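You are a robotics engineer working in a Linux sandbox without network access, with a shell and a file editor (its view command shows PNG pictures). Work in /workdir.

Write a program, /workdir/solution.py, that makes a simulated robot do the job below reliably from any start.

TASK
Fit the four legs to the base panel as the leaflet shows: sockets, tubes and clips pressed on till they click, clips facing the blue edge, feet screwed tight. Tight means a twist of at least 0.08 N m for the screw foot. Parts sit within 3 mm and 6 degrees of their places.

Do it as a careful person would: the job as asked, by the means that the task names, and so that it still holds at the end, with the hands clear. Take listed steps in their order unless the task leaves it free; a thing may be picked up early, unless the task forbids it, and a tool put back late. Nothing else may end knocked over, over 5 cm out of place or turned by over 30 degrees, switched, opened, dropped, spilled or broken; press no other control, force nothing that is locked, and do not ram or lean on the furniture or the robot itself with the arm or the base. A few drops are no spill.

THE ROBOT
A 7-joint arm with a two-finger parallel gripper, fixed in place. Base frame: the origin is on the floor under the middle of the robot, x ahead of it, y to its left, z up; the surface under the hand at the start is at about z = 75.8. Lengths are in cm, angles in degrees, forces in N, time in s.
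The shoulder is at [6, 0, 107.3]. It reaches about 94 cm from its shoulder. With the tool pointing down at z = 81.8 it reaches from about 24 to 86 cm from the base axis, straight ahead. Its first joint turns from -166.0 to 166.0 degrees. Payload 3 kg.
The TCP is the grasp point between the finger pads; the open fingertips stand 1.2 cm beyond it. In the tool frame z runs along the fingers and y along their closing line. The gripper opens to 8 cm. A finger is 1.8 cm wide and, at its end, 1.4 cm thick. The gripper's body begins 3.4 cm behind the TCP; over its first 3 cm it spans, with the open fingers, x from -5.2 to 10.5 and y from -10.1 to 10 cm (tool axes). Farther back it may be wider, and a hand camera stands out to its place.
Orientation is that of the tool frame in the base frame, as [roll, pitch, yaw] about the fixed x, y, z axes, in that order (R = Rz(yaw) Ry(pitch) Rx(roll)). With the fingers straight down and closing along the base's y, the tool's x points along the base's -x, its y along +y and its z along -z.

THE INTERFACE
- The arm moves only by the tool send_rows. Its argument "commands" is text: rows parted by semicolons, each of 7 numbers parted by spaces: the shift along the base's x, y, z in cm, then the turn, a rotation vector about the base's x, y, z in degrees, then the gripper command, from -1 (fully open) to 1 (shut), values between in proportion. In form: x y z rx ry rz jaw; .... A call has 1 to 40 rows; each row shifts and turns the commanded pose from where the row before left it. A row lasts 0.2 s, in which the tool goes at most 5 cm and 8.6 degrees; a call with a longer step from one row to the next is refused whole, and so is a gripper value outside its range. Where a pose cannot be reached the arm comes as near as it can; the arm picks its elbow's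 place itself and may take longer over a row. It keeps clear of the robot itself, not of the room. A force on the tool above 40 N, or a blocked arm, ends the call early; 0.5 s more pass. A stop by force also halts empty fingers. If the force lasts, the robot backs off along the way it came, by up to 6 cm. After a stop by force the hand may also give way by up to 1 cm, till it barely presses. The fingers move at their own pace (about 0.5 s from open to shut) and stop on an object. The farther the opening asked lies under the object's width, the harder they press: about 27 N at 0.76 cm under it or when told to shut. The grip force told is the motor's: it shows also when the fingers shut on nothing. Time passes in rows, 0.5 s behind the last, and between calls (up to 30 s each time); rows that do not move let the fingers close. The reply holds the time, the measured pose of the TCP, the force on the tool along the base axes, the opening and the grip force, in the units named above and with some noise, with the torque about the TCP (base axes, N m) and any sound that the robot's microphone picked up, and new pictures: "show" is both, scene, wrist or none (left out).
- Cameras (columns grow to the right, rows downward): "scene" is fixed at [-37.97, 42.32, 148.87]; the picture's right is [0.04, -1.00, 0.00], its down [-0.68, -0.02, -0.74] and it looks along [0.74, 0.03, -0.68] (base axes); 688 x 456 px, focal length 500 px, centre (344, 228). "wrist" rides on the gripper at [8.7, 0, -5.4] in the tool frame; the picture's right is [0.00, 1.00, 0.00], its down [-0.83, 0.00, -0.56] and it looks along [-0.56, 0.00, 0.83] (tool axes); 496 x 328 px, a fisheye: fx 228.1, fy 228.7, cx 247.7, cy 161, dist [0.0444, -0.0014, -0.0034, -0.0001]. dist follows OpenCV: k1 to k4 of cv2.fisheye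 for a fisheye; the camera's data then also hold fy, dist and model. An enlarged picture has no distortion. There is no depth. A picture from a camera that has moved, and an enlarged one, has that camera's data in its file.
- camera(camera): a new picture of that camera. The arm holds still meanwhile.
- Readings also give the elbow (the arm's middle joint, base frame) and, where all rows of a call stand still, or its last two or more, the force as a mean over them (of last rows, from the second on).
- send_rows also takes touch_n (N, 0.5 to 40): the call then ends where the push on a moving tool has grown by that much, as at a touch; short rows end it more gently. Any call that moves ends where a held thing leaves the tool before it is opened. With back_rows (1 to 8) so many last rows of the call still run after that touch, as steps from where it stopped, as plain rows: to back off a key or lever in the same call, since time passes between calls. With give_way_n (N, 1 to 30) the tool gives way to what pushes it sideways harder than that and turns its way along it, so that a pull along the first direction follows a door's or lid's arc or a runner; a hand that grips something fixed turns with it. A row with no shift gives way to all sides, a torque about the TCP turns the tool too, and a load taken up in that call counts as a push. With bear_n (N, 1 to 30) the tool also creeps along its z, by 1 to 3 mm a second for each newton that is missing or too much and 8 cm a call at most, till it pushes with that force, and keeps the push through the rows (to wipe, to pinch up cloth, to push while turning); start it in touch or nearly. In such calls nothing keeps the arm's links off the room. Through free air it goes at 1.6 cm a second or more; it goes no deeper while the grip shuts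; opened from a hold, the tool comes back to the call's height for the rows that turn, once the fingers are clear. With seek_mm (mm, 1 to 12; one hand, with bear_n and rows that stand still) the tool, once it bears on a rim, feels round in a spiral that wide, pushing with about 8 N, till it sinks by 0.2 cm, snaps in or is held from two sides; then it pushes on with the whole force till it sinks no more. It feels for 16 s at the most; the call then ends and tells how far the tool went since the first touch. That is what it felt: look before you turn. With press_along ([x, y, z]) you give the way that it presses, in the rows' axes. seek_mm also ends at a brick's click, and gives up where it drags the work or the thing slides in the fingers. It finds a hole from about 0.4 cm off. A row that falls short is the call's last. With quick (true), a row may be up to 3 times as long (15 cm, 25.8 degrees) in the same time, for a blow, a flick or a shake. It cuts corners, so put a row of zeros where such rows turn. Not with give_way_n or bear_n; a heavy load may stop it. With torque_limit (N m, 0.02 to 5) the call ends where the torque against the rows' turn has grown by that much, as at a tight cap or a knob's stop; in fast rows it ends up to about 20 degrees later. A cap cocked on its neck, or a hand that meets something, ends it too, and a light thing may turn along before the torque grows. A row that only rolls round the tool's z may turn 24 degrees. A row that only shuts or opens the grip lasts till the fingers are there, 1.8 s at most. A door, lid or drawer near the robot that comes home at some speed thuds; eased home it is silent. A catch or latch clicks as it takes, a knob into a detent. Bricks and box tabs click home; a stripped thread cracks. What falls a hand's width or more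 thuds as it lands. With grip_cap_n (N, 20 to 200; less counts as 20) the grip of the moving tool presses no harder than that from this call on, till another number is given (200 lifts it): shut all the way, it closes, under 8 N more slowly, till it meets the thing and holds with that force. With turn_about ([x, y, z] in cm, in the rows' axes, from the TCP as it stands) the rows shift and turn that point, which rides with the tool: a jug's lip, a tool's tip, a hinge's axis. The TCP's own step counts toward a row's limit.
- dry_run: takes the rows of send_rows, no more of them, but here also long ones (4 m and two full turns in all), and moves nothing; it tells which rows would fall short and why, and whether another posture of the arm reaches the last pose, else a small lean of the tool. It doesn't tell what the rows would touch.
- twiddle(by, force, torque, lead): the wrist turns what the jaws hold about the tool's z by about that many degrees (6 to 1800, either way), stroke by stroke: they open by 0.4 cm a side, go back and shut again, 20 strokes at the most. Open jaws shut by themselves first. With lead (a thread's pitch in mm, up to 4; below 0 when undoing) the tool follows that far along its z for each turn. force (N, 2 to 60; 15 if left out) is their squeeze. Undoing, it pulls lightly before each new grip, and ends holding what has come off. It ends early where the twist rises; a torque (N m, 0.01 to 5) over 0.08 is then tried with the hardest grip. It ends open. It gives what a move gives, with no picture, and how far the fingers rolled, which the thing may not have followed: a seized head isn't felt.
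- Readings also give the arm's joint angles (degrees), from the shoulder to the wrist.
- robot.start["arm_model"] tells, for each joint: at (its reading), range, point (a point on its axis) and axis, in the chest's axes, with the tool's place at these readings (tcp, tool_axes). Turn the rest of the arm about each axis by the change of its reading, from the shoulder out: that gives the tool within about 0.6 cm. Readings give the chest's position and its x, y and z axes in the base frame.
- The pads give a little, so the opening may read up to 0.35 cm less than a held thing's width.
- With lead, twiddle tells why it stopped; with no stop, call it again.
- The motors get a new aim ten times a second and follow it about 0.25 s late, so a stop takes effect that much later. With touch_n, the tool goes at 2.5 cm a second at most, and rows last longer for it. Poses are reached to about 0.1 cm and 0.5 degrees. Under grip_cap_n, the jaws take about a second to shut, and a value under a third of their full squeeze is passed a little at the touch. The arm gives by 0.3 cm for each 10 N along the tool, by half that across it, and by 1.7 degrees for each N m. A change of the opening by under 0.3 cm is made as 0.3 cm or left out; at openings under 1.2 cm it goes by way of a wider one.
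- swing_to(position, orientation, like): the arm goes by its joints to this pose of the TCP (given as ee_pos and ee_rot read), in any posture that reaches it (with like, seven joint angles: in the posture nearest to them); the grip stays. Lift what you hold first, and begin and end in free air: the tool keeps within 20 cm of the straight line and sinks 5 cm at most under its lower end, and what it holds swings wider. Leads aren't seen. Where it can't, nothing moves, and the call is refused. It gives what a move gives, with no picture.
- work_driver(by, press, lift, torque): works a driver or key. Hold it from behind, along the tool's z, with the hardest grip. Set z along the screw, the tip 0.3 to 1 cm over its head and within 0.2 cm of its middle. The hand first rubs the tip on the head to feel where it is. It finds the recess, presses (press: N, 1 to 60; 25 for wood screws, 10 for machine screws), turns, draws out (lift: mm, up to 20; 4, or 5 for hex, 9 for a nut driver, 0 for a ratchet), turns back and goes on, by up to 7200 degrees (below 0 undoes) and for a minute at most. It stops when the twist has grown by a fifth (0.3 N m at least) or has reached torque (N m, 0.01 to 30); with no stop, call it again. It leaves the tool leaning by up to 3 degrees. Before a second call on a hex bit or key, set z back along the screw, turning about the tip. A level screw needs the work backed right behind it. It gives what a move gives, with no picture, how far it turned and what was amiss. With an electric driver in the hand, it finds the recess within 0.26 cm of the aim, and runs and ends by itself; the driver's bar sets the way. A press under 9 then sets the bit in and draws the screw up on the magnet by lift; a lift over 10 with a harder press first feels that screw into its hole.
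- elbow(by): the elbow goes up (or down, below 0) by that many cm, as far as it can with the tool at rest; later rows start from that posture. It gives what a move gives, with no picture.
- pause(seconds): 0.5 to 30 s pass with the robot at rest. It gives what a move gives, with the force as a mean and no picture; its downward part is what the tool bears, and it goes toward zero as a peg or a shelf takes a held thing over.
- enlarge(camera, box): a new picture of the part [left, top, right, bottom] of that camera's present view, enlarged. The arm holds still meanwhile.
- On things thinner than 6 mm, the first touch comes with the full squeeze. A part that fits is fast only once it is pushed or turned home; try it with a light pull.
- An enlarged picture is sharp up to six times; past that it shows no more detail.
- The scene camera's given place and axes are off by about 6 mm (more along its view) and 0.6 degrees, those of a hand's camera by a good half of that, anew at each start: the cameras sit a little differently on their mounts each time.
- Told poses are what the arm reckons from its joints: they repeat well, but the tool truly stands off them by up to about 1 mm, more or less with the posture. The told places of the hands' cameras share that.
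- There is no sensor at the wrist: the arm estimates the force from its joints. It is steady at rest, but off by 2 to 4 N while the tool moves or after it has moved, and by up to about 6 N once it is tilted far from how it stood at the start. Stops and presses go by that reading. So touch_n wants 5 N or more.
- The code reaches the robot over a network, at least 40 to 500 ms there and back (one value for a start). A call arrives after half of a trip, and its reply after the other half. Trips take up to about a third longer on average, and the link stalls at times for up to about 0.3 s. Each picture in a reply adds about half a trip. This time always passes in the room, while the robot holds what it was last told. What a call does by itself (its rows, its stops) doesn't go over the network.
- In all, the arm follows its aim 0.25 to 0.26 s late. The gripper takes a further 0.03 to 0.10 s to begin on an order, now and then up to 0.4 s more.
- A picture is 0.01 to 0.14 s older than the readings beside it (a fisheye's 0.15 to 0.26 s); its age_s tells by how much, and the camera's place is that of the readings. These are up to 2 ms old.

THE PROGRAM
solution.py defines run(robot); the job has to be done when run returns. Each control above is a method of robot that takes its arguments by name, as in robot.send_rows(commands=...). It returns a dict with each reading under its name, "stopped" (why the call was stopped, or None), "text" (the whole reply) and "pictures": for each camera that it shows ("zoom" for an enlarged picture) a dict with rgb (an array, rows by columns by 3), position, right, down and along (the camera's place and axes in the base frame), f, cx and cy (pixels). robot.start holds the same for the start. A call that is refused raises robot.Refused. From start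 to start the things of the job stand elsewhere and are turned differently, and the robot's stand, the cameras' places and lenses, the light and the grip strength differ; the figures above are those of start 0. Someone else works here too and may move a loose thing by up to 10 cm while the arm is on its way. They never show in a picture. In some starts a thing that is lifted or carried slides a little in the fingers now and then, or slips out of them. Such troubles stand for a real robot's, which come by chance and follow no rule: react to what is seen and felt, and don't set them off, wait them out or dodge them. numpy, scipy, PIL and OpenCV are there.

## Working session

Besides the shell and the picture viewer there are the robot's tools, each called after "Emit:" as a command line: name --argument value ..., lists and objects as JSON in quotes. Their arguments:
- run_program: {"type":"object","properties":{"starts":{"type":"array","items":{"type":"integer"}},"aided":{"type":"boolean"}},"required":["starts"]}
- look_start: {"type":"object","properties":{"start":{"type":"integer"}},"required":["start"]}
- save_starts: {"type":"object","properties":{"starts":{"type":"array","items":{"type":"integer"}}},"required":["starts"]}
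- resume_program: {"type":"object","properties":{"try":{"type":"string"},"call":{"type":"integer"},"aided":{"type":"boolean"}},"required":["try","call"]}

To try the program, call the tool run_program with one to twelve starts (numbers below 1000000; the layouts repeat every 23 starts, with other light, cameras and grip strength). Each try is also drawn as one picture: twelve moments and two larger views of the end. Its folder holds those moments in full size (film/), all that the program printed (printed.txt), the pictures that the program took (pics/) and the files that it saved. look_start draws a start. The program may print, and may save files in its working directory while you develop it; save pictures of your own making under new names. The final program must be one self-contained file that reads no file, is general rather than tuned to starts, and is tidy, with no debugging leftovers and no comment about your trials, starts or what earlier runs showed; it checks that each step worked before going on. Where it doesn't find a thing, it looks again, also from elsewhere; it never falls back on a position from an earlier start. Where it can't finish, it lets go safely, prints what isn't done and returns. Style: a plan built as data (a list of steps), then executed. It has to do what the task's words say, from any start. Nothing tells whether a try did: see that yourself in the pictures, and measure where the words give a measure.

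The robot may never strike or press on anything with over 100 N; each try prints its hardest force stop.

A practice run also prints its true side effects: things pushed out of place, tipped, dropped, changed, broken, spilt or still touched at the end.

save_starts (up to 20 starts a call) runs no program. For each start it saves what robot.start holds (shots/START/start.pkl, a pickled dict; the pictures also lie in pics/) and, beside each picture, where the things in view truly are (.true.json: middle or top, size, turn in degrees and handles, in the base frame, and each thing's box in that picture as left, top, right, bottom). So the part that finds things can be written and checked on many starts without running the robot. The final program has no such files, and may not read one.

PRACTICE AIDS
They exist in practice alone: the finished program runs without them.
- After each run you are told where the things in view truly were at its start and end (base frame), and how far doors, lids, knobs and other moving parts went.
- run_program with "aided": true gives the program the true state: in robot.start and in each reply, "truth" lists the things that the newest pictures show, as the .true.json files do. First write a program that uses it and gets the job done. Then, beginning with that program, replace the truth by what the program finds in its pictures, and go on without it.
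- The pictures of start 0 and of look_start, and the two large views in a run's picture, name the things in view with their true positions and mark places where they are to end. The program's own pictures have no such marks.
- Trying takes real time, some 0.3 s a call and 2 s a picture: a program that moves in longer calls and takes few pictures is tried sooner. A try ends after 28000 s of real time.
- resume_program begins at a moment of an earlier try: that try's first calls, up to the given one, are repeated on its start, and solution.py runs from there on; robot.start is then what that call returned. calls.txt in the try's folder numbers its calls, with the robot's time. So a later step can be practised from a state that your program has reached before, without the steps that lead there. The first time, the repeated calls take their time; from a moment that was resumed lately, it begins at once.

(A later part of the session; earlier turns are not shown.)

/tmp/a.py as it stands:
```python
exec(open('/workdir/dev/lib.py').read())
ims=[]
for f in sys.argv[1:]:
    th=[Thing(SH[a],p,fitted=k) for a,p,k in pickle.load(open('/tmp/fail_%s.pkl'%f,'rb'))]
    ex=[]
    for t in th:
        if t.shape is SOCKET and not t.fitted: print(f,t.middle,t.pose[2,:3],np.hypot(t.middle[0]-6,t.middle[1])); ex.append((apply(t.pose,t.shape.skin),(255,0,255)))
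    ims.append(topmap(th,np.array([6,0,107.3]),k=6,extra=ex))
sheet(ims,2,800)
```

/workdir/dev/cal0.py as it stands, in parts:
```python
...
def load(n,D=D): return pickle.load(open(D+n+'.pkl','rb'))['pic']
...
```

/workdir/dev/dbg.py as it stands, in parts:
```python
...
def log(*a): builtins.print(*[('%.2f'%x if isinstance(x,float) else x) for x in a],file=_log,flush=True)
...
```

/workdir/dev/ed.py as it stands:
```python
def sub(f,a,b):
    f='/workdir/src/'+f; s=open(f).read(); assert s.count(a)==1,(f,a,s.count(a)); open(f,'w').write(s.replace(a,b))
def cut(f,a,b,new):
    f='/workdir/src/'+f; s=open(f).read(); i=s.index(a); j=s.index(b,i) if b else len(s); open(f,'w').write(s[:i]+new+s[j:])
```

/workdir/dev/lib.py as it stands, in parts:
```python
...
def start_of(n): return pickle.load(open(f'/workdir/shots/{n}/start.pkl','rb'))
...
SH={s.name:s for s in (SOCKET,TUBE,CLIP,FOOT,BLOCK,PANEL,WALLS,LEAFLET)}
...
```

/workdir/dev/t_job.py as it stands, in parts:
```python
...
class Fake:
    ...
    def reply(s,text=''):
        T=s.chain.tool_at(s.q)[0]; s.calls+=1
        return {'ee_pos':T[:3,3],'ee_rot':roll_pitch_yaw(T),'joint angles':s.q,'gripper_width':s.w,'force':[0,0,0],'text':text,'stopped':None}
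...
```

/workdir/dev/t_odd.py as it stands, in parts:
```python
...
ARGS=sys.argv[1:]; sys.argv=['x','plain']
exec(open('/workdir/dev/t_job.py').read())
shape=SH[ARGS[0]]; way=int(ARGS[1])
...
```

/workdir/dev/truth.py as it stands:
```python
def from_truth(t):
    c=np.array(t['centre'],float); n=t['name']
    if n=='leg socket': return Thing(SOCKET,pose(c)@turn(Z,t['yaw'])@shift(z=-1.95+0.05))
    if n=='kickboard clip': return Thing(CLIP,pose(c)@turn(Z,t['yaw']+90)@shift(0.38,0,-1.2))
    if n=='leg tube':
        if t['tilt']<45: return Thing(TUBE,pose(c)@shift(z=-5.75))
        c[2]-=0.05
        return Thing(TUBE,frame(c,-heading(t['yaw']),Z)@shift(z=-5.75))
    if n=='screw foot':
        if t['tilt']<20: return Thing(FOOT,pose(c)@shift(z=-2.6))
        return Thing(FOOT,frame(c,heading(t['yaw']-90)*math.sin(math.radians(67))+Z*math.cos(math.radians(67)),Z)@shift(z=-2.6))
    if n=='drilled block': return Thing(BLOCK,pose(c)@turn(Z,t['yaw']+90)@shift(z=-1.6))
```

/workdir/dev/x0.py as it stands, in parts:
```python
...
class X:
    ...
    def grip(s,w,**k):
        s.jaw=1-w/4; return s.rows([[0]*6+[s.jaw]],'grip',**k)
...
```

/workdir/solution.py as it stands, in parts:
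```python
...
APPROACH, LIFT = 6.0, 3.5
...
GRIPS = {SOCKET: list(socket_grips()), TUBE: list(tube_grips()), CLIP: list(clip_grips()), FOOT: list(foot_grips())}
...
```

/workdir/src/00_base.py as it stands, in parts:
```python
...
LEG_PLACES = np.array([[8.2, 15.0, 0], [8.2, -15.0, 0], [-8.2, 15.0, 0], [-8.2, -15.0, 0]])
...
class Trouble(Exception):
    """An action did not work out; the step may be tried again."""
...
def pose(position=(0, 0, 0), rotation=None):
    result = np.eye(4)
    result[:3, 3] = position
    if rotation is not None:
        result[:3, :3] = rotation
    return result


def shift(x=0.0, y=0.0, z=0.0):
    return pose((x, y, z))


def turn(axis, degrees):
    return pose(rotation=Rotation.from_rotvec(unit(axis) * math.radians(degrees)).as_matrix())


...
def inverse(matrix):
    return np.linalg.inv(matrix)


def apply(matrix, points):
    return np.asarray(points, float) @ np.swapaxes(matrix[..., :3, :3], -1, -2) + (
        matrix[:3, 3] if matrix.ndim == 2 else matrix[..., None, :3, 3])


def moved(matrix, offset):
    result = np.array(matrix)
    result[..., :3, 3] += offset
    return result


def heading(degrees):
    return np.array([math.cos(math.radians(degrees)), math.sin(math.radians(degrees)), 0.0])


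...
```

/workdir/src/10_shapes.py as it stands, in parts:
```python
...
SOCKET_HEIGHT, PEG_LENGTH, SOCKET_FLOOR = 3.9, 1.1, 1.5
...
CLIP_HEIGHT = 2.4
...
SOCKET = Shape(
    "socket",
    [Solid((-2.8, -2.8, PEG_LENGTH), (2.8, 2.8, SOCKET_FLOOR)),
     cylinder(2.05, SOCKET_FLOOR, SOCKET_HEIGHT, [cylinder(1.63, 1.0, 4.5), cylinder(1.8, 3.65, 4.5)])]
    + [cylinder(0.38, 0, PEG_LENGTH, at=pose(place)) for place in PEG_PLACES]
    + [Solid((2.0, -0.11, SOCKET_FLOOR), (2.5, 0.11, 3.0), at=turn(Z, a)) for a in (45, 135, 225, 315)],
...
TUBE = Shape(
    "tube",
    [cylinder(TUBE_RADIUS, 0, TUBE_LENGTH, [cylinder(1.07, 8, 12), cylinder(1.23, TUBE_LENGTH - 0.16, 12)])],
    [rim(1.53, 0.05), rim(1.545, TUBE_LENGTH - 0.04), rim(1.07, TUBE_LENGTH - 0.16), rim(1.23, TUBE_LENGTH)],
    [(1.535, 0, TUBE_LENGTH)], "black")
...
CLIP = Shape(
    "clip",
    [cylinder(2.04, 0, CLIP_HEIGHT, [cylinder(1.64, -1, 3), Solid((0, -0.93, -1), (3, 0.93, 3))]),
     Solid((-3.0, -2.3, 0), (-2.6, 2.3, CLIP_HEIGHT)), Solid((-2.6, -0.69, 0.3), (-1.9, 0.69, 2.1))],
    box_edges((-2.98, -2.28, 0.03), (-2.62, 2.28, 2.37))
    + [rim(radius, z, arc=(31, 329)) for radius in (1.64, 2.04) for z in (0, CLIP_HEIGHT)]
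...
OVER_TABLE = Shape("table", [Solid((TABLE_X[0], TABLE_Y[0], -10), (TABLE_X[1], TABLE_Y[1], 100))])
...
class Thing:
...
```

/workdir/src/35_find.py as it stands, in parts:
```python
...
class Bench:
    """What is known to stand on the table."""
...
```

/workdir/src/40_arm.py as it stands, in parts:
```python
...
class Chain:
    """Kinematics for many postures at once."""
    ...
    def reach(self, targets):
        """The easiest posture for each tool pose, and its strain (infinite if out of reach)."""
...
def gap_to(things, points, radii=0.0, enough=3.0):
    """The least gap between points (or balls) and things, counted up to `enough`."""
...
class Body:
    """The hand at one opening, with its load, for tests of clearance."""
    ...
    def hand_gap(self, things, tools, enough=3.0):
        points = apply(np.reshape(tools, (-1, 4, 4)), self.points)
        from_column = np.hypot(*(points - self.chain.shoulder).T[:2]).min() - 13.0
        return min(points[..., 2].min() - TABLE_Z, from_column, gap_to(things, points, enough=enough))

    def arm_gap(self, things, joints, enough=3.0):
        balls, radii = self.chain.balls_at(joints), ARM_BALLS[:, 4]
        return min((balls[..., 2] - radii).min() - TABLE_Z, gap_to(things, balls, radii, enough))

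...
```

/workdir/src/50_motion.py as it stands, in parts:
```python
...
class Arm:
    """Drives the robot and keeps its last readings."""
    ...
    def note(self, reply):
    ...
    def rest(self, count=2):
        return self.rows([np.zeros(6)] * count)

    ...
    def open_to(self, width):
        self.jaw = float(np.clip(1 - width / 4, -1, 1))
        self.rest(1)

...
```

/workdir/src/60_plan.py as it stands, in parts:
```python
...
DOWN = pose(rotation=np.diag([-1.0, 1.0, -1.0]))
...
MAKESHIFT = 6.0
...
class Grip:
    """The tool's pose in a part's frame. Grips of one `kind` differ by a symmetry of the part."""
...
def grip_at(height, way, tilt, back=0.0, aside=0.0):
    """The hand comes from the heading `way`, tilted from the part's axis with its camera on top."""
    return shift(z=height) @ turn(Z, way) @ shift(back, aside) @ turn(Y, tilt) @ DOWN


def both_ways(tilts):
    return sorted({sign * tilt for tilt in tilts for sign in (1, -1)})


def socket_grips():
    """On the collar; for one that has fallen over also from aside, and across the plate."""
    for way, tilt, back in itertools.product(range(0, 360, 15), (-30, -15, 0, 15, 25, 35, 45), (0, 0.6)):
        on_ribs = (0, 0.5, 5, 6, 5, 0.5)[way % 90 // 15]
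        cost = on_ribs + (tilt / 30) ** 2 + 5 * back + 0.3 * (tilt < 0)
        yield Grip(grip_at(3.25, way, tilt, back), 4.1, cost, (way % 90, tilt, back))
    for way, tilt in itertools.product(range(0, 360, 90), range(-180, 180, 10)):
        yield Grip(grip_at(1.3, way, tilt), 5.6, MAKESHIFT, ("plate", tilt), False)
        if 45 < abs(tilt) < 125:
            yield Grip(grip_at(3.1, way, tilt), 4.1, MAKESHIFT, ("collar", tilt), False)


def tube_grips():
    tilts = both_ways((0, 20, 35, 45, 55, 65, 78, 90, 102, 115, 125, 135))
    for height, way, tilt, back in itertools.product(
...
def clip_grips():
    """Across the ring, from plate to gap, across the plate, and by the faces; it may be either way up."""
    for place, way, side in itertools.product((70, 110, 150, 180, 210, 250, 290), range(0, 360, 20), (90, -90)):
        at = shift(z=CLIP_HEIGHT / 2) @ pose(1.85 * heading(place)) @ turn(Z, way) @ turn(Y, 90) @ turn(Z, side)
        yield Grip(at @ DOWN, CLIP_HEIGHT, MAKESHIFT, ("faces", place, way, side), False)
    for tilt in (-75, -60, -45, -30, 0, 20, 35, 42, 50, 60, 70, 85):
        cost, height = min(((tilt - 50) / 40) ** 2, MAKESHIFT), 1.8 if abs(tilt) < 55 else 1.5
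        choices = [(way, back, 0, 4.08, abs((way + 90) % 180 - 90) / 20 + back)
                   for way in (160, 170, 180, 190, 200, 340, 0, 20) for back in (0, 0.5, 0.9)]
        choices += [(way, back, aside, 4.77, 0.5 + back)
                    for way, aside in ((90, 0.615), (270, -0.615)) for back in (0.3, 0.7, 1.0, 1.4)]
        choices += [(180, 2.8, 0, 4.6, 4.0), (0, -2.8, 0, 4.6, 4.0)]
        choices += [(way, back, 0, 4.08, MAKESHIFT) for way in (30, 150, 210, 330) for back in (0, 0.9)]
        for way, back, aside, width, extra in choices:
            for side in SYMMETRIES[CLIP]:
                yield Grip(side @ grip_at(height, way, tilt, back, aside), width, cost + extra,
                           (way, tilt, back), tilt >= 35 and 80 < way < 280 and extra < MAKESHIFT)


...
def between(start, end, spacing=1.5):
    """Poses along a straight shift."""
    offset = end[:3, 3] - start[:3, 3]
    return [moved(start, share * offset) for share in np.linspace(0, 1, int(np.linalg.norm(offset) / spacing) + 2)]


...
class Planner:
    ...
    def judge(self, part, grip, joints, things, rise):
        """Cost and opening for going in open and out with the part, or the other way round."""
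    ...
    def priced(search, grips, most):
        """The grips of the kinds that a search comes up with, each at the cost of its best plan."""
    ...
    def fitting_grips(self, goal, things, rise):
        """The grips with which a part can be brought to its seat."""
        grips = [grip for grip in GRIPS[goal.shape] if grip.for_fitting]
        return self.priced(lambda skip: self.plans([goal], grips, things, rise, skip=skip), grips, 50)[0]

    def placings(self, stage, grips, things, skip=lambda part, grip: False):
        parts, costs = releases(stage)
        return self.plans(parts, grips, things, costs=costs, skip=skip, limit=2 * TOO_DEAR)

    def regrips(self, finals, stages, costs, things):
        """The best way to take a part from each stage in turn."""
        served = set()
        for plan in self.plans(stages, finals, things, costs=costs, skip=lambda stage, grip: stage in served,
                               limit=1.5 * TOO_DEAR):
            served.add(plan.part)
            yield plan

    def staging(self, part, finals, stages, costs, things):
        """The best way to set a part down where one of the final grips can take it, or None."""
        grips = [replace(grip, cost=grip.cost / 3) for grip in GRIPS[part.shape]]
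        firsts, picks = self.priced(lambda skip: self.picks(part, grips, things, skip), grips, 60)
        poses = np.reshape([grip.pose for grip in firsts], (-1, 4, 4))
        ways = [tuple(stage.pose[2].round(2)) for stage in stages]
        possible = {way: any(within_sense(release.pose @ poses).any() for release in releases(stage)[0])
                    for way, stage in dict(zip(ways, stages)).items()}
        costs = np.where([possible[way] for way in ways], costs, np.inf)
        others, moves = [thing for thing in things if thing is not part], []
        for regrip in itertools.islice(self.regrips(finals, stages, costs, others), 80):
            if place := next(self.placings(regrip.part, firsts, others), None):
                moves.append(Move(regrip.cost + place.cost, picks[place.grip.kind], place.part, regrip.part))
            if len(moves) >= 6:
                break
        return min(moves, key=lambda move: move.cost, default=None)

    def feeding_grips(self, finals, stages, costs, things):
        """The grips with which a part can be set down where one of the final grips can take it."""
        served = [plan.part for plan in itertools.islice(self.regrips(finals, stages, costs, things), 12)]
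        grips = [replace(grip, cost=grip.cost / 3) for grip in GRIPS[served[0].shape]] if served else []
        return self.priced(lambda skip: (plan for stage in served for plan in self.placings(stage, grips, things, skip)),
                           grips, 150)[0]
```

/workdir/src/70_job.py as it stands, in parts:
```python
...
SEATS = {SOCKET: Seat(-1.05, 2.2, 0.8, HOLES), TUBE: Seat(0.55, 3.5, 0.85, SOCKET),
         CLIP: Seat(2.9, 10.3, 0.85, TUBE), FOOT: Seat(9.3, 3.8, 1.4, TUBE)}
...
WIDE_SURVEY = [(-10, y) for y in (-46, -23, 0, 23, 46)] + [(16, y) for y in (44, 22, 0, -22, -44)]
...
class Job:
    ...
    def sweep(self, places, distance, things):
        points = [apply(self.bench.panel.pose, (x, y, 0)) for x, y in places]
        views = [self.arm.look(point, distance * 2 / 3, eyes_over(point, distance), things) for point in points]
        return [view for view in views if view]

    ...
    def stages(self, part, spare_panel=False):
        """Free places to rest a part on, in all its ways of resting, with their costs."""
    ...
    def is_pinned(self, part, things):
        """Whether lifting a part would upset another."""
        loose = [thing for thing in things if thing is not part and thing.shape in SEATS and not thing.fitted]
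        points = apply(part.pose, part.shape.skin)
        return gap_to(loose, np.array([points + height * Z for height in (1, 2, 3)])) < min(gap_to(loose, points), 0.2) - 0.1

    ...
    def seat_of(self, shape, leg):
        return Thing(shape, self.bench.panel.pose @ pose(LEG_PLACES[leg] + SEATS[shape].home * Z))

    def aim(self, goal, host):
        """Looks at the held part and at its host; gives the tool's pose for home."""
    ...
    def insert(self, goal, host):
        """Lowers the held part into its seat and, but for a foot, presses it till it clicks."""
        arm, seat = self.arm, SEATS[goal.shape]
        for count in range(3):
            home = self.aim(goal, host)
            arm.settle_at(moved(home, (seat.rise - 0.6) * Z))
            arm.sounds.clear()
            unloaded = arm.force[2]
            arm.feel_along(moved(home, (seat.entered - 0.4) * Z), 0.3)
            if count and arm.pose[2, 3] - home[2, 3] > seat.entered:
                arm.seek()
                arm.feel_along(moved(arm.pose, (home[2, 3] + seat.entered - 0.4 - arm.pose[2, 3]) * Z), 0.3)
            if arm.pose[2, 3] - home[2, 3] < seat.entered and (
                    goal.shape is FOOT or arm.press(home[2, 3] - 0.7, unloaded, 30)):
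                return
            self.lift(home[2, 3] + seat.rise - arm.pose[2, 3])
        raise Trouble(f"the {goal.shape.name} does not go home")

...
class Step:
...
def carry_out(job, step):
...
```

View /tmp/m.png

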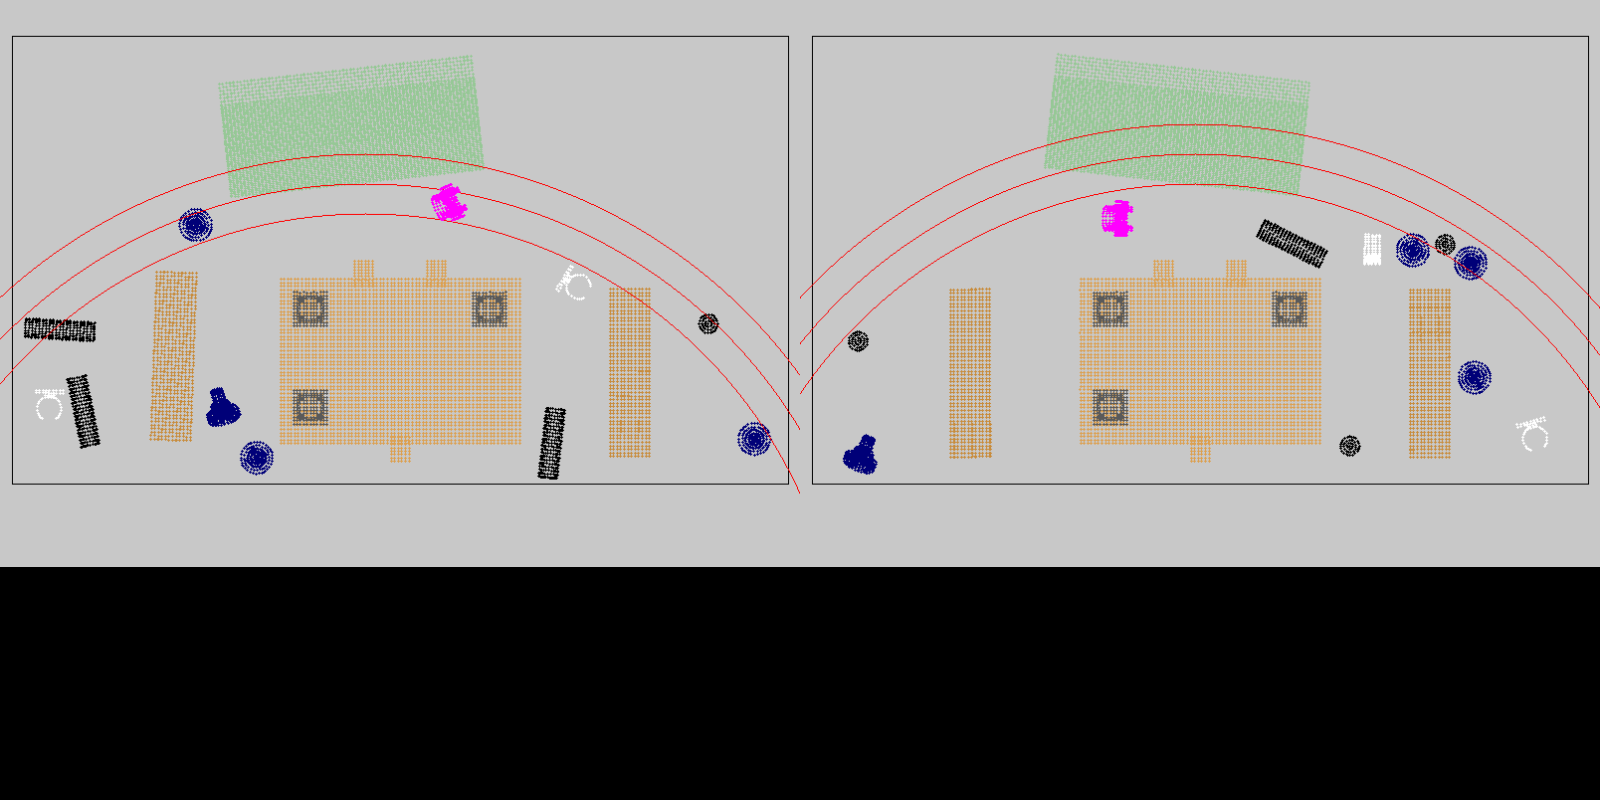

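```bash
cd /workdir; cat > /tmp/e.py <<'E'
exec(open('/workdir/dev/ed.py').read())
f='60_plan.py'
sub(f,'''    """On the collar; for one that has fallen over also from aside, and across the plate."""''','''    """On the collar; for one that has fallen over also from aside, across the plate, and by its ends."""''')
sub(f,'''            yield Grip(grip_at(3.1, way, tilt), 4.1, MAKESHIFT, ("collar", tilt), False)
''','''            yield Grip(grip_at(3.1, way, tilt), 4.1, MAKESHIFT, ("collar", tilt), False)
    for way, slant, roll in itertools.product(range(0, 360, 90), (-25, 0, 25), (90, -90)):
        at = turn(Z, way) @ shift(1.75, 0, 2.5) @ turn(Z, slant)
        yield Grip(along_axis(at, roll), SOCKET_HEIGHT - PEG_LENGTH, MAKESHIFT, ("ends", slant, roll), False)
''')
sub(f,'''def both_ways(tilts):''','''def along_axis(at, roll):
    """The hand comes from the x of a frame and closes along its z."""
    return at @ turn(Y, 90) @ turn(Z, roll) @ DOWN


def both_ways(tilts):''')
cut(f,'''    for place, way, side in itertools.product((70''','''    for tilt in (-75''','''    for place, way, roll in itertools.product((70, 110, 150, 180, 210, 250, 290), range(0, 360, 20), (90, -90)):
        at = pose(1.85 * heading(place) + CLIP_HEIGHT / 2 * Z) @ turn(Z, way)
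        yield Grip(along_axis(at, roll), CLIP_HEIGHT, MAKESHIFT, ("faces", place, way, roll), False)
''')
f='70_job.py'
sub(f,'''            home = self.aim(goal, host)
''','''            home = self.aim(goal, host)
            hand = Body(arm.chain, arm.opening + 0.6)
            if hand.hand_gap(self.bench.things, between(home, moved(home, seat.rise * Z))) < -0.25:
                raise Trouble(f"the {goal.shape.name} has slid too far in the fingers")
''')
E
python /tmp/e.py; while pgrep -f "dev/t_job.py" >/dev/null; do sleep 3; done; tail -n 3 /tmp/j1.txt | cut -c1-260; tail -n 7 /tmp/j2.txt | cut -c1-260
```

```text
Still running in the background as job /tmp/bash_jobs.1000/af415e664d44 (pid 10415).
```

```bash
pgrep -af "python3.*t_job" | cut -c1-40,100-200; tail -n 3 /tmp/j1.txt | cut -c1-260; tail -n 7 /tmp/j2.txt | cut -c1-260; cd /workdir; grep -c along_axis src/60_plan.py; grep -c "slid too far" src/70_job.py
```

```text
moved 117 ok 72s takes 16 calls 379 short 0 tiers [46, 2, 0] noroute 0 rt 6s gap  
moved 118 ok 79s takes 16 calls 382 short 0 tiers [49, 0, 0] noroute 0 rt 5s gap  
moved 119 ok 55s takes 15 calls 366 short 0 tiers [44, 2, 0] noroute 0 rt 8s gap  
random 207 FAIL 234s takes 6 calls 153 short 0 tiers [28, 0, 0] noroute 0 rt 1s gap  ['front right socket: no socket can be gripped', 'front right socket: no socket can be gripped', 'front right socket: no socket can be gripped', 'front right socket: no socket
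random 208 ok 164s takes 21 calls 491 short 0 tiers [58, 1, 0] noroute 0 rt 7s gap  ['slid', 'slid']
random 209 ok 153s takes 22 calls 500 short 0 tiers [61, 0, 0] noroute 0 rt 8s gap  ['slid']
random 210 ok 153s takes 21 calls 505 short 0 tiers [55, 4, 0] noroute 0 rt 10s gap  ['slid']
random 211 ok 125s takes 22 calls 495 short 0 tiers [59, 0, 0] noroute 0 rt 7s gap (-0.1, 'rows press on the front right clip') 
random 212 ok 87s takes 18 calls 417 short 0 tiers [50, 1, 0] noroute 0 rt 7s gap  ['slid']
random 213 ok 164s takes 23 calls 498 short 0 tiers [60, 2, 0] noroute 0 rt 8s gap (-0.19, 'rows press on the front left clip') ['slid', 'slid', 'slid']
3
1
```

```bash
cd /workdir; cat > dev/t_dump.py <<'E'
# go on from a dumped bench on the kinematic stand-in; usage: t_dump.py file:layout:shape ..
import sys
ARGS=sys.argv[1:]; sys.argv=['x','plain']
exec(open('/workdir/dev/t_job.py').read())
for arg in ARGS:
    f,n,shape=arg.split(':'); case=n=int(n); shape=SH[shape]; rng=np.random.default_rng(0); RT=[]; t0=time.time()
    rob=Fake(n); job=rob.job=Job(rob); job.shoving=False; job.now=''; job.notes=[]; job.takes=0; job.arm.note(rob.reply())
    th=[Thing(SH[a],p,fitted=k) for a,p,k in pickle.load(open(f,'rb'))]
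    b=job.bench=Bench(th[0].pose); b.things=th; job.arm.table=Thing(OVER_TABLE,th[0].pose); job.sweep(WIDE_SURVEY[-1:],36,b.things); rob.worst=(9,"")
    for t in th[2:]:
        if t.fitted and t.shape in SEATS: job.legs[int(np.linalg.norm((apply(th[0].pose,LEG_PLACES)-t.middle)[:,:2],axis=1).argmin())][t.shape]=t
    leg=[l for l in ((2,3) if shape is CLIP else range(4)) if shape not in job.legs[l]][0]
    print=lambda *a:builtins.print(*a)
    builtins.print(arg,carry_out(job,Step('x',Job.fit_part,(shape,leg),1)),job.takes,'%ds'%(time.time()-t0),rob.worst,flush=True)
E
export OMP_NUM_THREADS=1; V=1 timeout 500 python dev/t_dump.py /tmp/fail_random_200.pkl:0:socket /tmp/fail_random_202.pkl:2:socket /tmp/fail_random_207.pkl:7:socket; python /tmp/a.py random_207
```

```text
  take socket [73.48 47.9  76.55] ('ends', -25, 90) 5.1
  take socket [52.28 38.18 78.34] ('collar', 70) 2.4
  take socket [46.62 32.53 77.74] (0, 0, 0) 0.2
/tmp/fail_random_200.pkl:0:socket True 3 33s (0.12, 'rows ')
x: no socket can be gripped
/tmp/fail_random_202.pkl:2:socket False 0 38s (9, '')
  take tube [ 86.25 -13.4   79.75] (9.2, 65, 0.6) 0.8
  take socket [88.44 -5.26 76.55] ('ends', 25, -90) 5.3
  take socket [53.97 19.91 78.35] ('collar', 70) 2.5
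  take socket [53.97 19.91 77.75] (0, 15, 0) 0.6
/tmp/fail_random_207.pkl:7:socket True 4 91s (0.12, 'rows ')
random_207 [88.44 -5.26 76.55] [-0.96  0.   -0.29] 82.60491765571338
```

```bash
cd /workdir; cat > /tmp/b.py <<'E'
exec(open('/workdir/dev/lib.py').read())
n=2; ch=Chain(start_of(n)); pl=Planner(ch)
th=[Thing(SH[a],p,fitted=k) for a,p,k in pickle.load(open('/tmp/fail_random_202.pkl','rb'))]
part=[t for t in th if t.shape is SOCKET and not t.fitted][0]; others=[t for t in th if t is not part]
for g in GRIPS[SOCKET]:
    T=part.pose@g.pose
    if g.kind[0]=='ends' and T[2,2]<-0.7:
        q,s=ch.reach(T); b=Body(ch,g.width+0.5)
        print(g.kind,'strain %.1f'%s[0],'own %.2f'%gap_to([part],apply(T,b.points)),'hand %.2f'%b.hand_gap(others,T),'arm %.1f'%b.arm_gap(others,q[0]),pl.judge(part,g,q[0],others,LIFT))
E
python /tmp/b.py
```

```text
('ends', -25, 90) strain 0.2 own 0.13 hand 0.71 arm 3.0 (np.float64(0.541137360774224), 4.8)
('ends', -25, -90) strain 0.2 own 0.13 hand 1.73 arm 3.0 (-1.1102230246251565e-16, 4.8)
('ends', 0, 90) strain 0.0 own 0.25 hand 1.99 arm 3.0 (-1.1102230246251565e-16, 4.8)
('ends', 0, -90) strain 0.0 own 0.25 hand 0.61 arm 3.0 (np.float64(0.5798357222378077), 4.8)
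('ends', 25, 90) strain inf own 0.13 hand 1.73 arm 3.0 None
('ends', 25, -90) strain inf own 0.13 hand -0.01 arm 3.0 None
```

```bash
cd /workdir; cat > /tmp/b.py <<'E'
exec(open('/workdir/dev/lib.py').read())
class R: start=start_of(2)
job=Job(R); pl=job.planner
th=[Thing(SH[a],p,fitted=k) for a,p,k in pickle.load(open('/tmp/fail_random_202.pkl','rb'))]
job.bench=Bench(th[0].pose); job.bench.things=th
part=[t for t in th if t.shape is SOCKET and not t.fitted][0]; others=[t for t in th if t is not part]
finals=pl.fitting_grips(job.seat_of(SOCKET,3),th,2.2); stages,costs=job.stages(part); print(len(finals),len(stages),job.is_pinned(part,th))
grips = [replace(grip, cost=grip.cost / 3) for grip in GRIPS[part.shape]]
firsts, picks = pl.priced(lambda skip: pl.picks(part, grips, th, skip), grips, 60); print({k:round(v.cost,1) for k,v in picks.items()})
fe=pl.feeding_grips(finals,stages,costs,others); print({g.kind:round(g.cost,1) for g in fe if isinstance(g.kind[0],str)})
for i,r in enumerate(pl.regrips(fe,stages,costs,others)):
    if i%12==0: print(i,r.part.pose[2,2].round(1),r.grip.kind,round(r.cost,1),next(pl.placings(r.part,firsts,others),None) is not None)
    if i>200: break
E
python /tmp/b.py
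```

```text
128 378 False
{('plate', -100): np.float64(3.7), ('plate', 100): np.float64(4.0), ('ends', 0, 90): np.float64(5.1), ('ends', -25, -90): np.float64(5.2), ('collar', -100): np.float64(5.5), ('ends', 0, -90): np.float64(5.7), ('ends', -25, 90): np.float64(5.8), ('collar', 100): np.float64(5.9)}
{('collar', -60): np.float64(8.6), ('plate', -50): np.float64(9.1), ('collar', -50): np.float64(6.9), ('plate', -40): np.float64(7.4), ('plate', -30): np.float64(6.8), ('plate', -20): np.float64(6.3), ('plate', -10): np.float64(6.1), ('plate', 0): np.float64(6.6), ('plate', 10): np.float64(6.1), ('plate', 20): np.float64(6.3), ('plate', 30): np.float64(6.8), ('plate', 40): np.float64(7.4), ('plate', 50): np.float64(7.7), ('collar', 50): np.float64(2.0), ('plate', 60): np.float64(7.4), ('collar', 60): np.float64(2.5), ('plate', 70): np.float64(9.2), ('collar', 70): np.float64(5.3), ('plate', 80): np.float64(10.1), ('collar', 80): np.float64(6.7), ('collar', 90): np.float64(8.8)}
0 1.0 (0, 0, 0) 2.0 False
12 1.0 (0, 0, 0) 2.0 False
24 1.0 (0, 0, 0) 2.0 False
36 1.0 (0, 0, 0) 3.9 False
48 1.0 (0, 0, 0) 3.9 False
60 1.0 (0, 0, 0) 4.2 False
72 1.0 (0, 0, 0) 4.2 False
84 1.0 (0, 0, 0) 4.2 False
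96 1.0 (0, 0, 0) 4.2 False
108 1.0 (0, 0, 0) 4.3 False
120 1.0 (0, 0, 0) 4.3 False
132 -0.3 ('collar', 80) 11.3 True
144 -0.3 ('collar', 80) 11.9 True
156 -0.3 ('collar', -60) 13.1 True
168 -0.3 ('collar', 80) 13.4 True
180 -0.3 ('collar', 80) 13.9 True
192 -0.3 ('collar', 90) 15.4 True
```

```bash
cd /workdir; cat > /tmp/e.py <<'E'
exec(open('/workdir/dev/ed.py').read())
sub('60_plan.py',"for regrip in itertools.islice(self.regrips(finals, stages, costs, others), 80):","for regrip in self.regrips(finals, stages, costs, others):")
E
python /tmp/e.py; export OMP_NUM_THREADS=1; V=1 timeout 500 python dev/t_dump.py /tmp/fail_random_202.pkl:2:socket
cat > dev/drop.py <<'E'
# practice only: lets go of parts in mid-air to exercise the recovery
_rng=np.random.default_rng(int(abs(time.time())*1000)%100000); _swing=Arm.swing; _D=dict(last=-99,count={})
def _sw(self,joints):
    _swing(self,joints)
    if self.load and _S['n']-_D['last']>70 and _D['count'].get(self.load.shape.name,0)<(1 if self.load.shape is TUBE else 2) and _rng.random()<0.45:
        job=_S['job']; part=replace(self.load,pose=self.pose@self.load.pose); u,v,_=apply(inverse(job.bench.panel.pose),part.middle)
        if u>-12 and abs(v)<52 and part.base>77:
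            _D['last']=_S['n']; _D['count'][part.shape.name]=_D['count'].get(part.shape.name,0)+1
            log('DROP',part.shape.name,part.middle,'uv %.0f %.0f'%(u,v)); self.load=None
            self.open_to(min(8,self.opening+2.5)); self.rest(3); self.open_to(0); raise Trouble('practice drop')
Arm.swing=_sw
E
dev/mk dev/drop.py
```

```text
  take socket [49.14 61.73 76.55] ('plate', -100) 3.7
  take socket [45.24 38.23 78.35] ('collar', 70) 2.4
  take socket [39.58 32.57 77.75] (0, 0, 0) 0.2
/tmp/fail_random_202.pkl:2:socket True 3 51s (0.29, 'rows ')
```

Emit:
run_program --starts '[35,37,38,39,40,41,50]' --aided true

```text
start 35: the program ran to its end; ended at 2348 s after 1109 calls; force stops 0; side effects: none; picture: runs/022_start35/film.png
truly, at the start (base frame, cm): leg socket middle [23.6, 69.1, 75.9], turned 12.0 degrees; leg socket middle [45.9, 11.3, 75.9], turned -37.0 degrees; leg socket middle [45.3, 62.5, 75.9], turned 151.0 degrees; leg socket middle [60.4, 30.3, 75.9], turned 101.0 degrees; leg tube middle [12.8, 41.6, 75.6], turned -40.0 degrees; leg tube middle [66.2, 42.4, 75.6], turned 124.0 degrees; leg tube middle [22.4, 83.7, 75.6], turned 93.0 degrees; leg tube middle [52.4, 20.1, 75.6], turned 68.0 degrees; kickboard clip middle [18.7, 59.6, 75.2], turned 139.0 degrees; kickboard clip middle [56.2, 48.9, 75.2], turned -2.0 degrees; screw foot middle [-9.4, 66.9, 76.6], turned 99.0 degrees; screw foot middle [74.3, 7.7, 76.6], turned 61.0 degrees; screw foot middle [0.8, 78.6, 76.6], turned 15.0 degrees; screw foot middle [58.1, 3.5, 76.6], turned 54.0 degrees; leaflet middle [59.4, 71.1, 87.3], turned -44.0 degrees
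truly, at the end (base frame, cm): leg socket middle [51.8, 37.6, 76.7], turned 135.0 degrees; leg socket middle [40.2, 26.0, 76.7], turned 45.0 degrees; leg socket middle [18.9, 47.2, 76.7], turned 135.0 degrees; leg socket middle [30.6, 58.8, 76.7], turned -45.0 degrees; leg tube middle [30.6, 58.9, 82.1], turned 153.0 degrees; leg tube middle [51.8, 37.6, 82.1], turned -34.0 degrees; leg tube middle [40.2, 26.0, 82.1], turned -27.0 degrees; leg tube middle [18.9, 47.2, 82.1], turned 115.0 degrees; kickboard clip middle [18.5, 46.8, 79.9], turned -45.0 degrees; kickboard clip middle [39.7, 25.6, 79.9], turned -44.0 degrees; screw foot middle [33.4, 40.5, 77.7], turned 135.0 degrees; screw foot middle [30.6, 58.9, 87.7], turned 29.0 degrees; screw foot middle [51.7, 37.6, 87.7], turned -77.0 degrees; screw foot middle [18.9, 47.2, 87.7], turned -96.0 degrees
press on the rear left socket: the socket is not where it was
press on the rear left socket: the part slipped out of the fingers
press on the rear right socket: practice drop
press on the rear left tube: practice drop
press on the front right clip: practice drop
put in the rear right foot: practice drop
put in the front right foot: practice drop
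put in the front right foot: the part slipped out of the fingers
put in the front right foot: the part slipped out of the fingers
put in the front right foot: the part slipped out of the fingers
put in the front right foot: the foot is not where it was
put in the front right foot: no foot is to be seen
put in the front right foot: no foot is to be seen
put in the front right foot: no foot is to be seen
Not done: put in the front right foot; screw the front right foot tight; take the hand away

start 37: the program ran to its end; ended at 892 s after 398 calls; force stops 0; side effects: none; picture: runs/022_start37/film.png
truly, at the start (base frame, cm): leg socket middle [18.4, 34.1, 75.9], turned -140.0 degrees; leg socket middle [61.4, 1.1, 75.9], turned -101.0 degrees; leg socket middle [33.2, 50.6, 75.9], turned 44.0 degrees; leg socket middle [85.1, 23.1, 75.9], turned 112.0 degrees; leg tube middle [21.7, 43.4, 75.6], turned 66.0 degrees; leg tube middle [72.4, 14.0, 75.6], turned 122.0 degrees; leg tube middle [32.2, 71.7, 75.6], turned 90.0 degrees; leg tube middle [93.1, 0.2, 75.6], turned -49.0 degrees; kickboard clip middle [52.9, 47.1, 75.2], turned 52.0 degrees; kickboard clip middle [72.1, 30.5, 75.2], turned -134.0 degrees; screw foot middle [6.9, 51.3, 76.6], turned 138.0 degrees; screw foot middle [86.0, -4.8, 76.6], turned 96.0 degrees; screw foot middle [16.3, 62.0, 76.6], turned 88.0 degrees; screw foot middle [78.4, -16.6, 76.6], turned -146.0 degrees; drilled block middle [75.0, -0.7, 75.6], turned -45.0 degrees
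truly, at the end (base frame, cm): leg socket middle [54.3, 11.9, 76.8], turned -135.0 degrees; leg socket middle [65.9, 23.5, 76.7], turned 45.0 degrees; leg socket middle [44.7, 44.7, 76.7], turned -135.0 degrees; leg socket middle [33.1, 33.1, 76.7], turned -45.0 degrees; leg tube middle [24.3, 49.8, 75.6], turned -48.0 degrees; leg tube middle [65.9, 23.5, 82.1], turned -55.0 degrees; leg tube middle [44.7, 44.7, 82.1], turned -25.0 degrees; leg tube middle [33.1, 33.1, 82.1], turned 93.0 degrees; kickboard clip middle [52.9, 47.1, 75.2], turned 52.0 degrees; kickboard clip middle [72.1, 30.5, 75.2], turned -134.0 degrees; screw foot middle [6.9, 51.3, 76.6], turned 138.0 degrees; screw foot middle [86.0, -4.8, 76.6], turned 96.0 degrees; screw foot middle [16.3, 62.0, 76.6], turned 88.0 degrees; screw foot middle [78.4, -16.6, 76.6], turned -146.0 degrees; leaflet middle [71.0, 59.2, 87.3], turned -40.0 degrees
press on the rear right socket: practice drop
press on the rear left tube: practice drop
press on the front right tube: no tube can be gripped
press on the front right tube: no tube can be gripped
press on the front right tube: no tube can be gripped
press on the front right tube: no tube can be gripped
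press on the front right tube: no tube can be gripped
press on the front right tube: no tube can be gripped
press on the front right tube: no tube can be gripped
press on the front right tube: no tube can be gripped
Not done: press on the front right tube; press on the front left clip; press on the front right clip; put in the rear left foot; screw the rear left foot tight; put in the rear right foot; screw the rear right foot tight; put in the front left foot; screw the front left foot tight; put in the front right foot; screw the front right foot tight; take the hand away

start 38: the program ran to its end; ended at 1934 s after 1124 calls; force stops 0; side effects: none; picture: runs/022_start38/film.png
truly, at the start (base frame, cm): leg socket middle [45.4, 33.1, 75.9], turned 13.0 degrees; leg socket middle [57.8, -24.3, 75.9], turned -146.0 degrees; leg socket middle [57.2, 31.4, 75.9], turned -41.0 degrees; leg socket middle [81.5, -31.0, 75.9], turned -111.0 degrees; leg tube middle [79.0, 22.7, 75.6], turned -111.0 degrees; leg tube middle [43.3, -7.5, 75.6], turned -89.0 degrees; leg tube middle [87.4, 34.2, 75.6], turned 2.0 degrees; leg tube middle [80.9, -19.5, 75.6], turned -61.0 degrees; kickboard clip middle [67.0, 31.5, 75.2], turned 54.0 degrees; kickboard clip middle [62.3, -41.8, 75.2], turned 137.0 degrees; screw foot middle [50.2, 52.4, 76.6], turned -110.0 degrees; screw foot middle [49.4, -43.6, 76.6], turned -53.0 degrees; screw foot middle [44.3, 24.1, 76.6], turned 156.0 degrees; screw foot middle [71.2, -19.0, 76.6], turned 43.0 degrees; drilled block middle [57.5, -33.5, 75.6], turned -90.0 degrees
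truly, at the end (base frame, cm): leg socket middle [68.2, -10.0, 76.7], turned -90.0 degrees; leg socket middle [51.8, 20.0, 76.7], turned 90.0 degrees; leg socket middle [68.2, 20.0, 76.7], turned -90.0 degrees; leg socket middle [51.8, -10.0, 76.7], turned 90.0 degrees; leg tube middle [51.8, 20.0, 82.1], turned 81.0 degrees; leg tube middle [68.3, 20.0, 82.1], turned 88.0 degrees; leg tube middle [51.8, -10.0, 82.1], turned -48.0 degrees; leg tube middle [68.3, -10.0, 82.1], turned 130.0 degrees; kickboard clip middle [51.2, 20.0, 79.9], turned -90.0 degrees; kickboard clip middle [63.8, 5.0, 77.0], turned 90.0 degrees; screw foot middle [50.2, 52.4, 76.6], turned -110.0 degrees; screw foot middle [49.4, -43.6, 76.6], turned -53.0 degrees; screw foot middle [44.3, 24.1, 76.6], turned 156.0 degrees; screw foot middle [71.2, -19.0, 76.6], turned 43.0 degrees
press on the rear right socket: practice drop
press on the rear left tube: practice drop
press on the front left clip: practice drop
press on the front right clip: practice drop
press on the front right clip: the clip does not go home
press on the front right clip: the clip does not go home
press on the front right clip: the clip does not go home
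press on the front right clip: the clip does not go home
press on the front right clip: the clip does not go home
press on the front right clip: the clip does not go home
press on the front right clip: the clip does not go home
Not done: press on the front right clip; put in the rear left foot; screw the rear left foot tight; put in the rear right foot; screw the rear right foot tight; put in the front left foot; screw the front left foot tight; put in the front right foot; screw the front right foot tight; take the hand away

start 39: the program ran to its end; ended at 1426 s after 898 calls; force stops 3, the hardest at 52 N; side effects: none; picture: runs/022_start39/film.png
truly, at the start (base frame, cm): leg socket middle [41.2, 32.8, 75.9], turned 90.0 degrees; leg socket middle [62.8, -14.8, 75.9], turned -145.0 degrees; leg socket middle [75.6, 48.3, 75.9], turned 116.0 degrees; leg socket middle [74.9, 1.3, 75.9], turned 173.0 degrees; leg tube middle [72.1, 22.1, 75.6], turned -84.0 degrees; leg tube middle [79.9, -19.7, 75.6], turned -104.0 degrees; leg tube middle [81.9, 37.5, 75.6], turned 138.0 degrees; leg tube middle [72.2, -13.9, 75.6], turned -64.0 degrees; kickboard clip middle [72.1, 37.9, 75.2], turned -11.0 degrees; kickboard clip middle [53.0, -40.1, 75.2], turned 23.0 degrees; screw foot middle [54.0, 48.4, 77.2], turned 141.0 degrees; screw foot middle [52.0, -16.9, 76.6], turned -56.0 degrees; screw foot middle [42.1, 58.7, 76.6], turned 5.0 degrees; screw foot middle [45.4, -41.3, 76.6], turned 3.0 degrees; drilled block middle [52.5, -28.5, 75.6], turned -90.0 degrees
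truly, at the end (base frame, cm): leg socket middle [63.2, 25.0, 76.7], turned 90.0 degrees; leg socket middle [46.8, -5.0, 76.7], turned 180.0 degrees; leg socket middle [46.8, 25.0, 76.7], turned -90.0 degrees; leg socket middle [63.1, -1.7, 78.6], turned 0.0 degrees; leg tube middle [63.1, 25.0, 82.1], turned -60.0 degrees; leg tube middle [46.8, 25.0, 82.1], turned -74.0 degrees; leg tube middle [46.8, -5.0, 82.1], turned -83.0 degrees; leg tube middle [63.2, 3.7, 78.6], turned -180.0 degrees; kickboard clip middle [46.2, -5.0, 79.9], turned -91.0 degrees; kickboard clip middle [46.2, 25.0, 79.9], turned -90.0 degrees; screw foot middle [63.2, 10.2, 78.5], turned 180.0 degrees; screw foot middle [52.2, 9.8, 77.7], turned 168.0 degrees; screw foot middle [63.1, 25.0, 87.7], turned 27.0 degrees; screw foot middle [58.9, 9.9, 78.4], turned -127.0 degrees
press on the rear right socket: practice drop
press on the front left socket: the part slipped out of the fingers
press on the front right socket: practice drop
press on the rear right tube: practice drop
press on the front left tube: the part slipped out of the fingers
press on the front left clip: practice drop
put in the rear left foot: practice drop
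put in the rear right foot: the foot is not where it was
put in the rear right foot: practice drop
put in the rear right foot: the hand ran into something
put in the rear right foot: the hand ran into something
put in the rear right foot: the hand ran into something
put in the rear right foot: the hand ran into something
put in the rear right foot: the hand ran into something
put in the rear right foot: the part slipped out of the fingers
Not done: put in the rear right foot; screw the rear right foot tight; put in the front left foot; screw the front left foot tight; put in the front right foot; screw the front right foot tight; take the hand away

start 40: the program ran to its end; ended at 2231 s after 1100 calls; force stops 0; side effects: none; picture: runs/022_start40/film.png
truly, at the start (base frame, cm): leg socket middle [39.2, 35.6, 75.9], turned 102.0 degrees; leg socket middle [51.6, -14.9, 75.9], turned -21.0 degrees; leg socket middle [59.3, 38.6, 75.9], turned -150.0 degrees; leg socket middle [76.2, -11.7, 75.9], turned -149.0 degrees; leg tube middle [53.4, 32.5, 75.5], turned 97.0 degrees; leg tube middle [39.5, -11.6, 75.6], turned -12.0 degrees; leg tube middle [36.0, 46.0, 75.6], turned 86.0 degrees; leg tube middle [37.7, -18.3, 75.6], turned 36.0 degrees; kickboard clip middle [74.7, 22.3, 75.2], turned -14.0 degrees; kickboard clip middle [74.2, 7.7, 75.2], turned -166.0 degrees; screw foot middle [47.0, 60.2, 76.6], turned 109.0 degrees; screw foot middle [50.0, -40.5, 76.6], turned 46.0 degrees; screw foot middle [37.8, 26.6, 76.6], turned 115.0 degrees; screw foot middle [62.7, -19.8, 76.6], turned -14.0 degrees; drilled block middle [52.5, 48.5, 75.6], turned -90.0 degrees
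truly, at the end (base frame, cm): leg socket middle [63.2, -5.0, 76.6], turned 90.0 degrees; leg socket middle [46.8, 25.0, 76.7], turned 90.0 degrees; leg socket middle [46.8, -5.0, 76.7], turned 90.0 degrees; leg socket middle [63.2, 25.0, 76.7], turned 180.0 degrees; leg tube middle [63.2, 25.0, 82.1], turned -45.0 degrees; leg tube middle [46.8, 24.9, 82.1], turned 60.0 degrees; leg tube middle [46.8, -5.0, 82.1], turned -49.0 degrees; leg tube middle [63.2, -5.0, 82.1], turned -120.0 degrees; kickboard clip middle [46.2, 25.0, 79.9], turned -90.0 degrees; kickboard clip middle [51.0, 9.9, 77.0], turned -130.0 degrees; screw foot middle [47.0, 60.2, 76.6], turned 109.0 degrees; screw foot middle [50.0, -40.5, 76.6], turned 46.0 degrees; screw foot middle [37.8, 26.6, 76.6], turned 115.0 degrees; screw foot middle [62.7, -19.8, 76.6], turned -14.0 degrees
press on the rear right socket: practice drop
press on the front right socket: practice drop
press on the rear left tube: practice drop
press on the rear right tube: the tube is not where it was
press on the front left clip: practice drop
press on the front right clip: practice drop
press on the front right clip: the clip does not go home
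press on the front right clip: the clip does not go home
press on the front right clip: the clip does not go home
press on the front right clip: the clip does not go home
press on the front right clip: the clip is not where it was
press on the front right clip: the clip does not go home
press on the front right clip: the clip does not go home
Not done: press on the front right clip; put in the rear left foot; screw the rear left foot tight; put in the rear right foot; screw the rear right foot tight; put in the front left foot; screw the front left foot tight; put in the front right foot; screw the front right foot tight; take the hand away

start 41: the program ran to its end; ended at 1616 s after 866 calls; force stops 3, the hardest at 59 N; side effects: none; picture: runs/022_start41/film.png
truly, at the start (base frame, cm): leg socket middle [43.6, 35.0, 75.9], turned 175.0 degrees; leg socket middle [35.3, -24.8, 75.9], turned 71.0 degrees; leg socket middle [56.8, 33.1, 75.9], turned 41.0 degrees; leg socket middle [47.0, -24.6, 75.9], turned 41.0 degrees; leg tube middle [67.9, 44.7, 75.6], turned 72.0 degrees; leg tube middle [76.6, -34.0, 75.6], turned -82.0 degrees; leg tube middle [31.2, 42.2, 75.6], turned -84.0 degrees; leg tube middle [79.7, -19.0, 75.6], turned -16.0 degrees; kickboard clip middle [68.9, 13.5, 75.2], turned -34.0 degrees; kickboard clip middle [63.0, -22.3, 75.2], turned 13.0 degrees; screw foot middle [51.1, 55.7, 76.6], turned 135.0 degrees; screw foot middle [38.0, -39.0, 76.6], turned -112.0 degrees; screw foot middle [66.4, 29.3, 76.6], turned -21.0 degrees; screw foot middle [48.7, -41.8, 76.6], turned 81.0 degrees; drilled block middle [47.5, 43.5, 75.6], turned -90.0 degrees
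truly, at the end (base frame, cm): leg socket middle [41.8, 20.0, 76.7], turned 90.0 degrees; leg socket middle [41.8, -10.0, 76.7], turned 180.0 degrees; leg socket middle [58.2, -9.8, 77.1], turned 90.0 degrees; leg socket middle [58.2, 20.0, 76.7], turned 90.0 degrees; leg tube middle [58.1, 20.0, 82.1], turned 80.0 degrees; leg tube middle [41.8, -10.0, 82.1], turned -132.0 degrees; leg tube middle [41.8, 20.0, 82.1], turned 60.0 degrees; leg tube middle [58.2, -9.0, 82.5], turned -60.0 degrees; kickboard clip middle [41.2, 20.0, 79.9], turned -90.0 degrees; kickboard clip middle [41.2, -10.0, 79.9], turned -90.0 degrees; screw foot middle [58.1, 20.0, 87.7], turned -160.0 degrees; screw foot middle [52.6, -3.0, 77.7], turned 145.0 degrees; screw foot middle [58.2, -8.1, 88.8], turned 180.0 degrees; screw foot middle [54.0, 5.1, 78.4], turned -139.0 degrees
press on the rear right socket: practice drop
press on the front right tube: practice drop
press on the front left clip: practice drop
press on the front right clip: practice drop
put in the rear right foot: practice drop
put in the rear right foot: the hand ran into something
put in the rear right foot: the hand ran into something
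put in the rear right foot: practice drop
put in the rear right foot: the hand ran into something
put in the rear right foot: the hand ran into something
put in the rear right foot: the hand ran into something
put in the rear right foot: the hand ran into something
Not done: put in the rear right foot; screw the rear right foot tight; put in the front left foot; screw the front left foot tight; put in the front right foot; screw the front right foot tight; take the hand away

start 50: the program ran to its end; ended at 2345 s after 1413 calls; force stops 0; side effects: none; picture: runs/022_start50/film.png
truly, at the start (base frame, cm): leg socket middle [15.6, 50.2, 75.9], turned 90.0 degrees; leg socket middle [58.9, 16.2, 75.9], turned 49.0 degrees; leg socket middle [28.2, 60.1, 75.9], turned -61.0 degrees; leg socket middle [51.2, 11.3, 75.9], turned -44.0 degrees; leg tube middle [-3.3, 46.6, 75.6], turned -45.0 degrees; leg tube middle [35.1, 11.9, 75.6], turned 138.0 degrees; leg tube middle [15.2, 76.1, 75.6], turned 14.0 degrees; leg tube middle [45.6, 1.9, 75.6], turned -17.0 degrees; kickboard clip middle [41.6, 55.4, 75.2], turned 69.0 degrees; kickboard clip middle [68.4, 23.4, 75.2], turned 27.0 degrees; screw foot middle [8.3, 64.8, 76.6], turned 124.0 degrees; screw foot middle [63.0, -13.1, 76.6], turned -70.0 degrees; screw foot middle [15.5, 32.8, 76.6], turned 120.0 degrees; screw foot middle [60.3, 31.6, 76.6], turned -113.0 degrees; leaflet middle [62.8, 60.2, 87.3], turned -37.0 degrees; drilled block middle [9.9, 57.3, 75.6], turned -45.0 degrees
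truly, at the end (base frame, cm): leg socket middle [34.1, 48.2, 76.7], turned 135.0 degrees; leg socket middle [22.5, 36.6, 76.7], turned 135.0 degrees; leg socket middle [55.3, 27.0, 76.7], turned 45.0 degrees; leg socket middle [43.7, 15.4, 76.7], turned -45.0 degrees; leg tube middle [22.5, 36.7, 82.1], turned 104.0 degrees; leg tube middle [43.7, 15.4, 82.1], turned -28.0 degrees; leg tube middle [34.1, 48.3, 82.1], turned -106.0 degrees; leg tube middle [55.3, 27.0, 82.1], turned -35.0 degrees; kickboard clip middle [22.1, 36.2, 79.9], turned -45.0 degrees; kickboard clip middle [43.3, 15.0, 79.9], turned -44.0 degrees; screw foot middle [43.7, 15.4, 88.6], turned 121.0 degrees; screw foot middle [34.1, 48.3, 87.7], turned -71.0 degrees; screw foot middle [22.5, 36.7, 87.7], turned 70.0 degrees; screw foot middle [55.3, 26.9, 87.7], turned -91.0 degrees
press on the rear right socket: practice drop
press on the rear left tube: practice drop
press on the front left clip: practice drop
press on the front right clip: practice drop
put in the rear right foot: practice drop
screw the front left foot tight: the foot did not come down tight
put in the front right foot: practice drop
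put in the front right foot: no foot is to be seen
put in the front right foot: no foot is to be seen
put in the front right foot: no foot is to be seen
put in the front right foot: no foot is to be seen
put in the front right foot: no foot is to be seen
put in the front right foot: no foot is to be seen
put in the front right foot: no foot is to be seen
Not done: put in the front right foot; screw the front right foot tight; take the hand away
```

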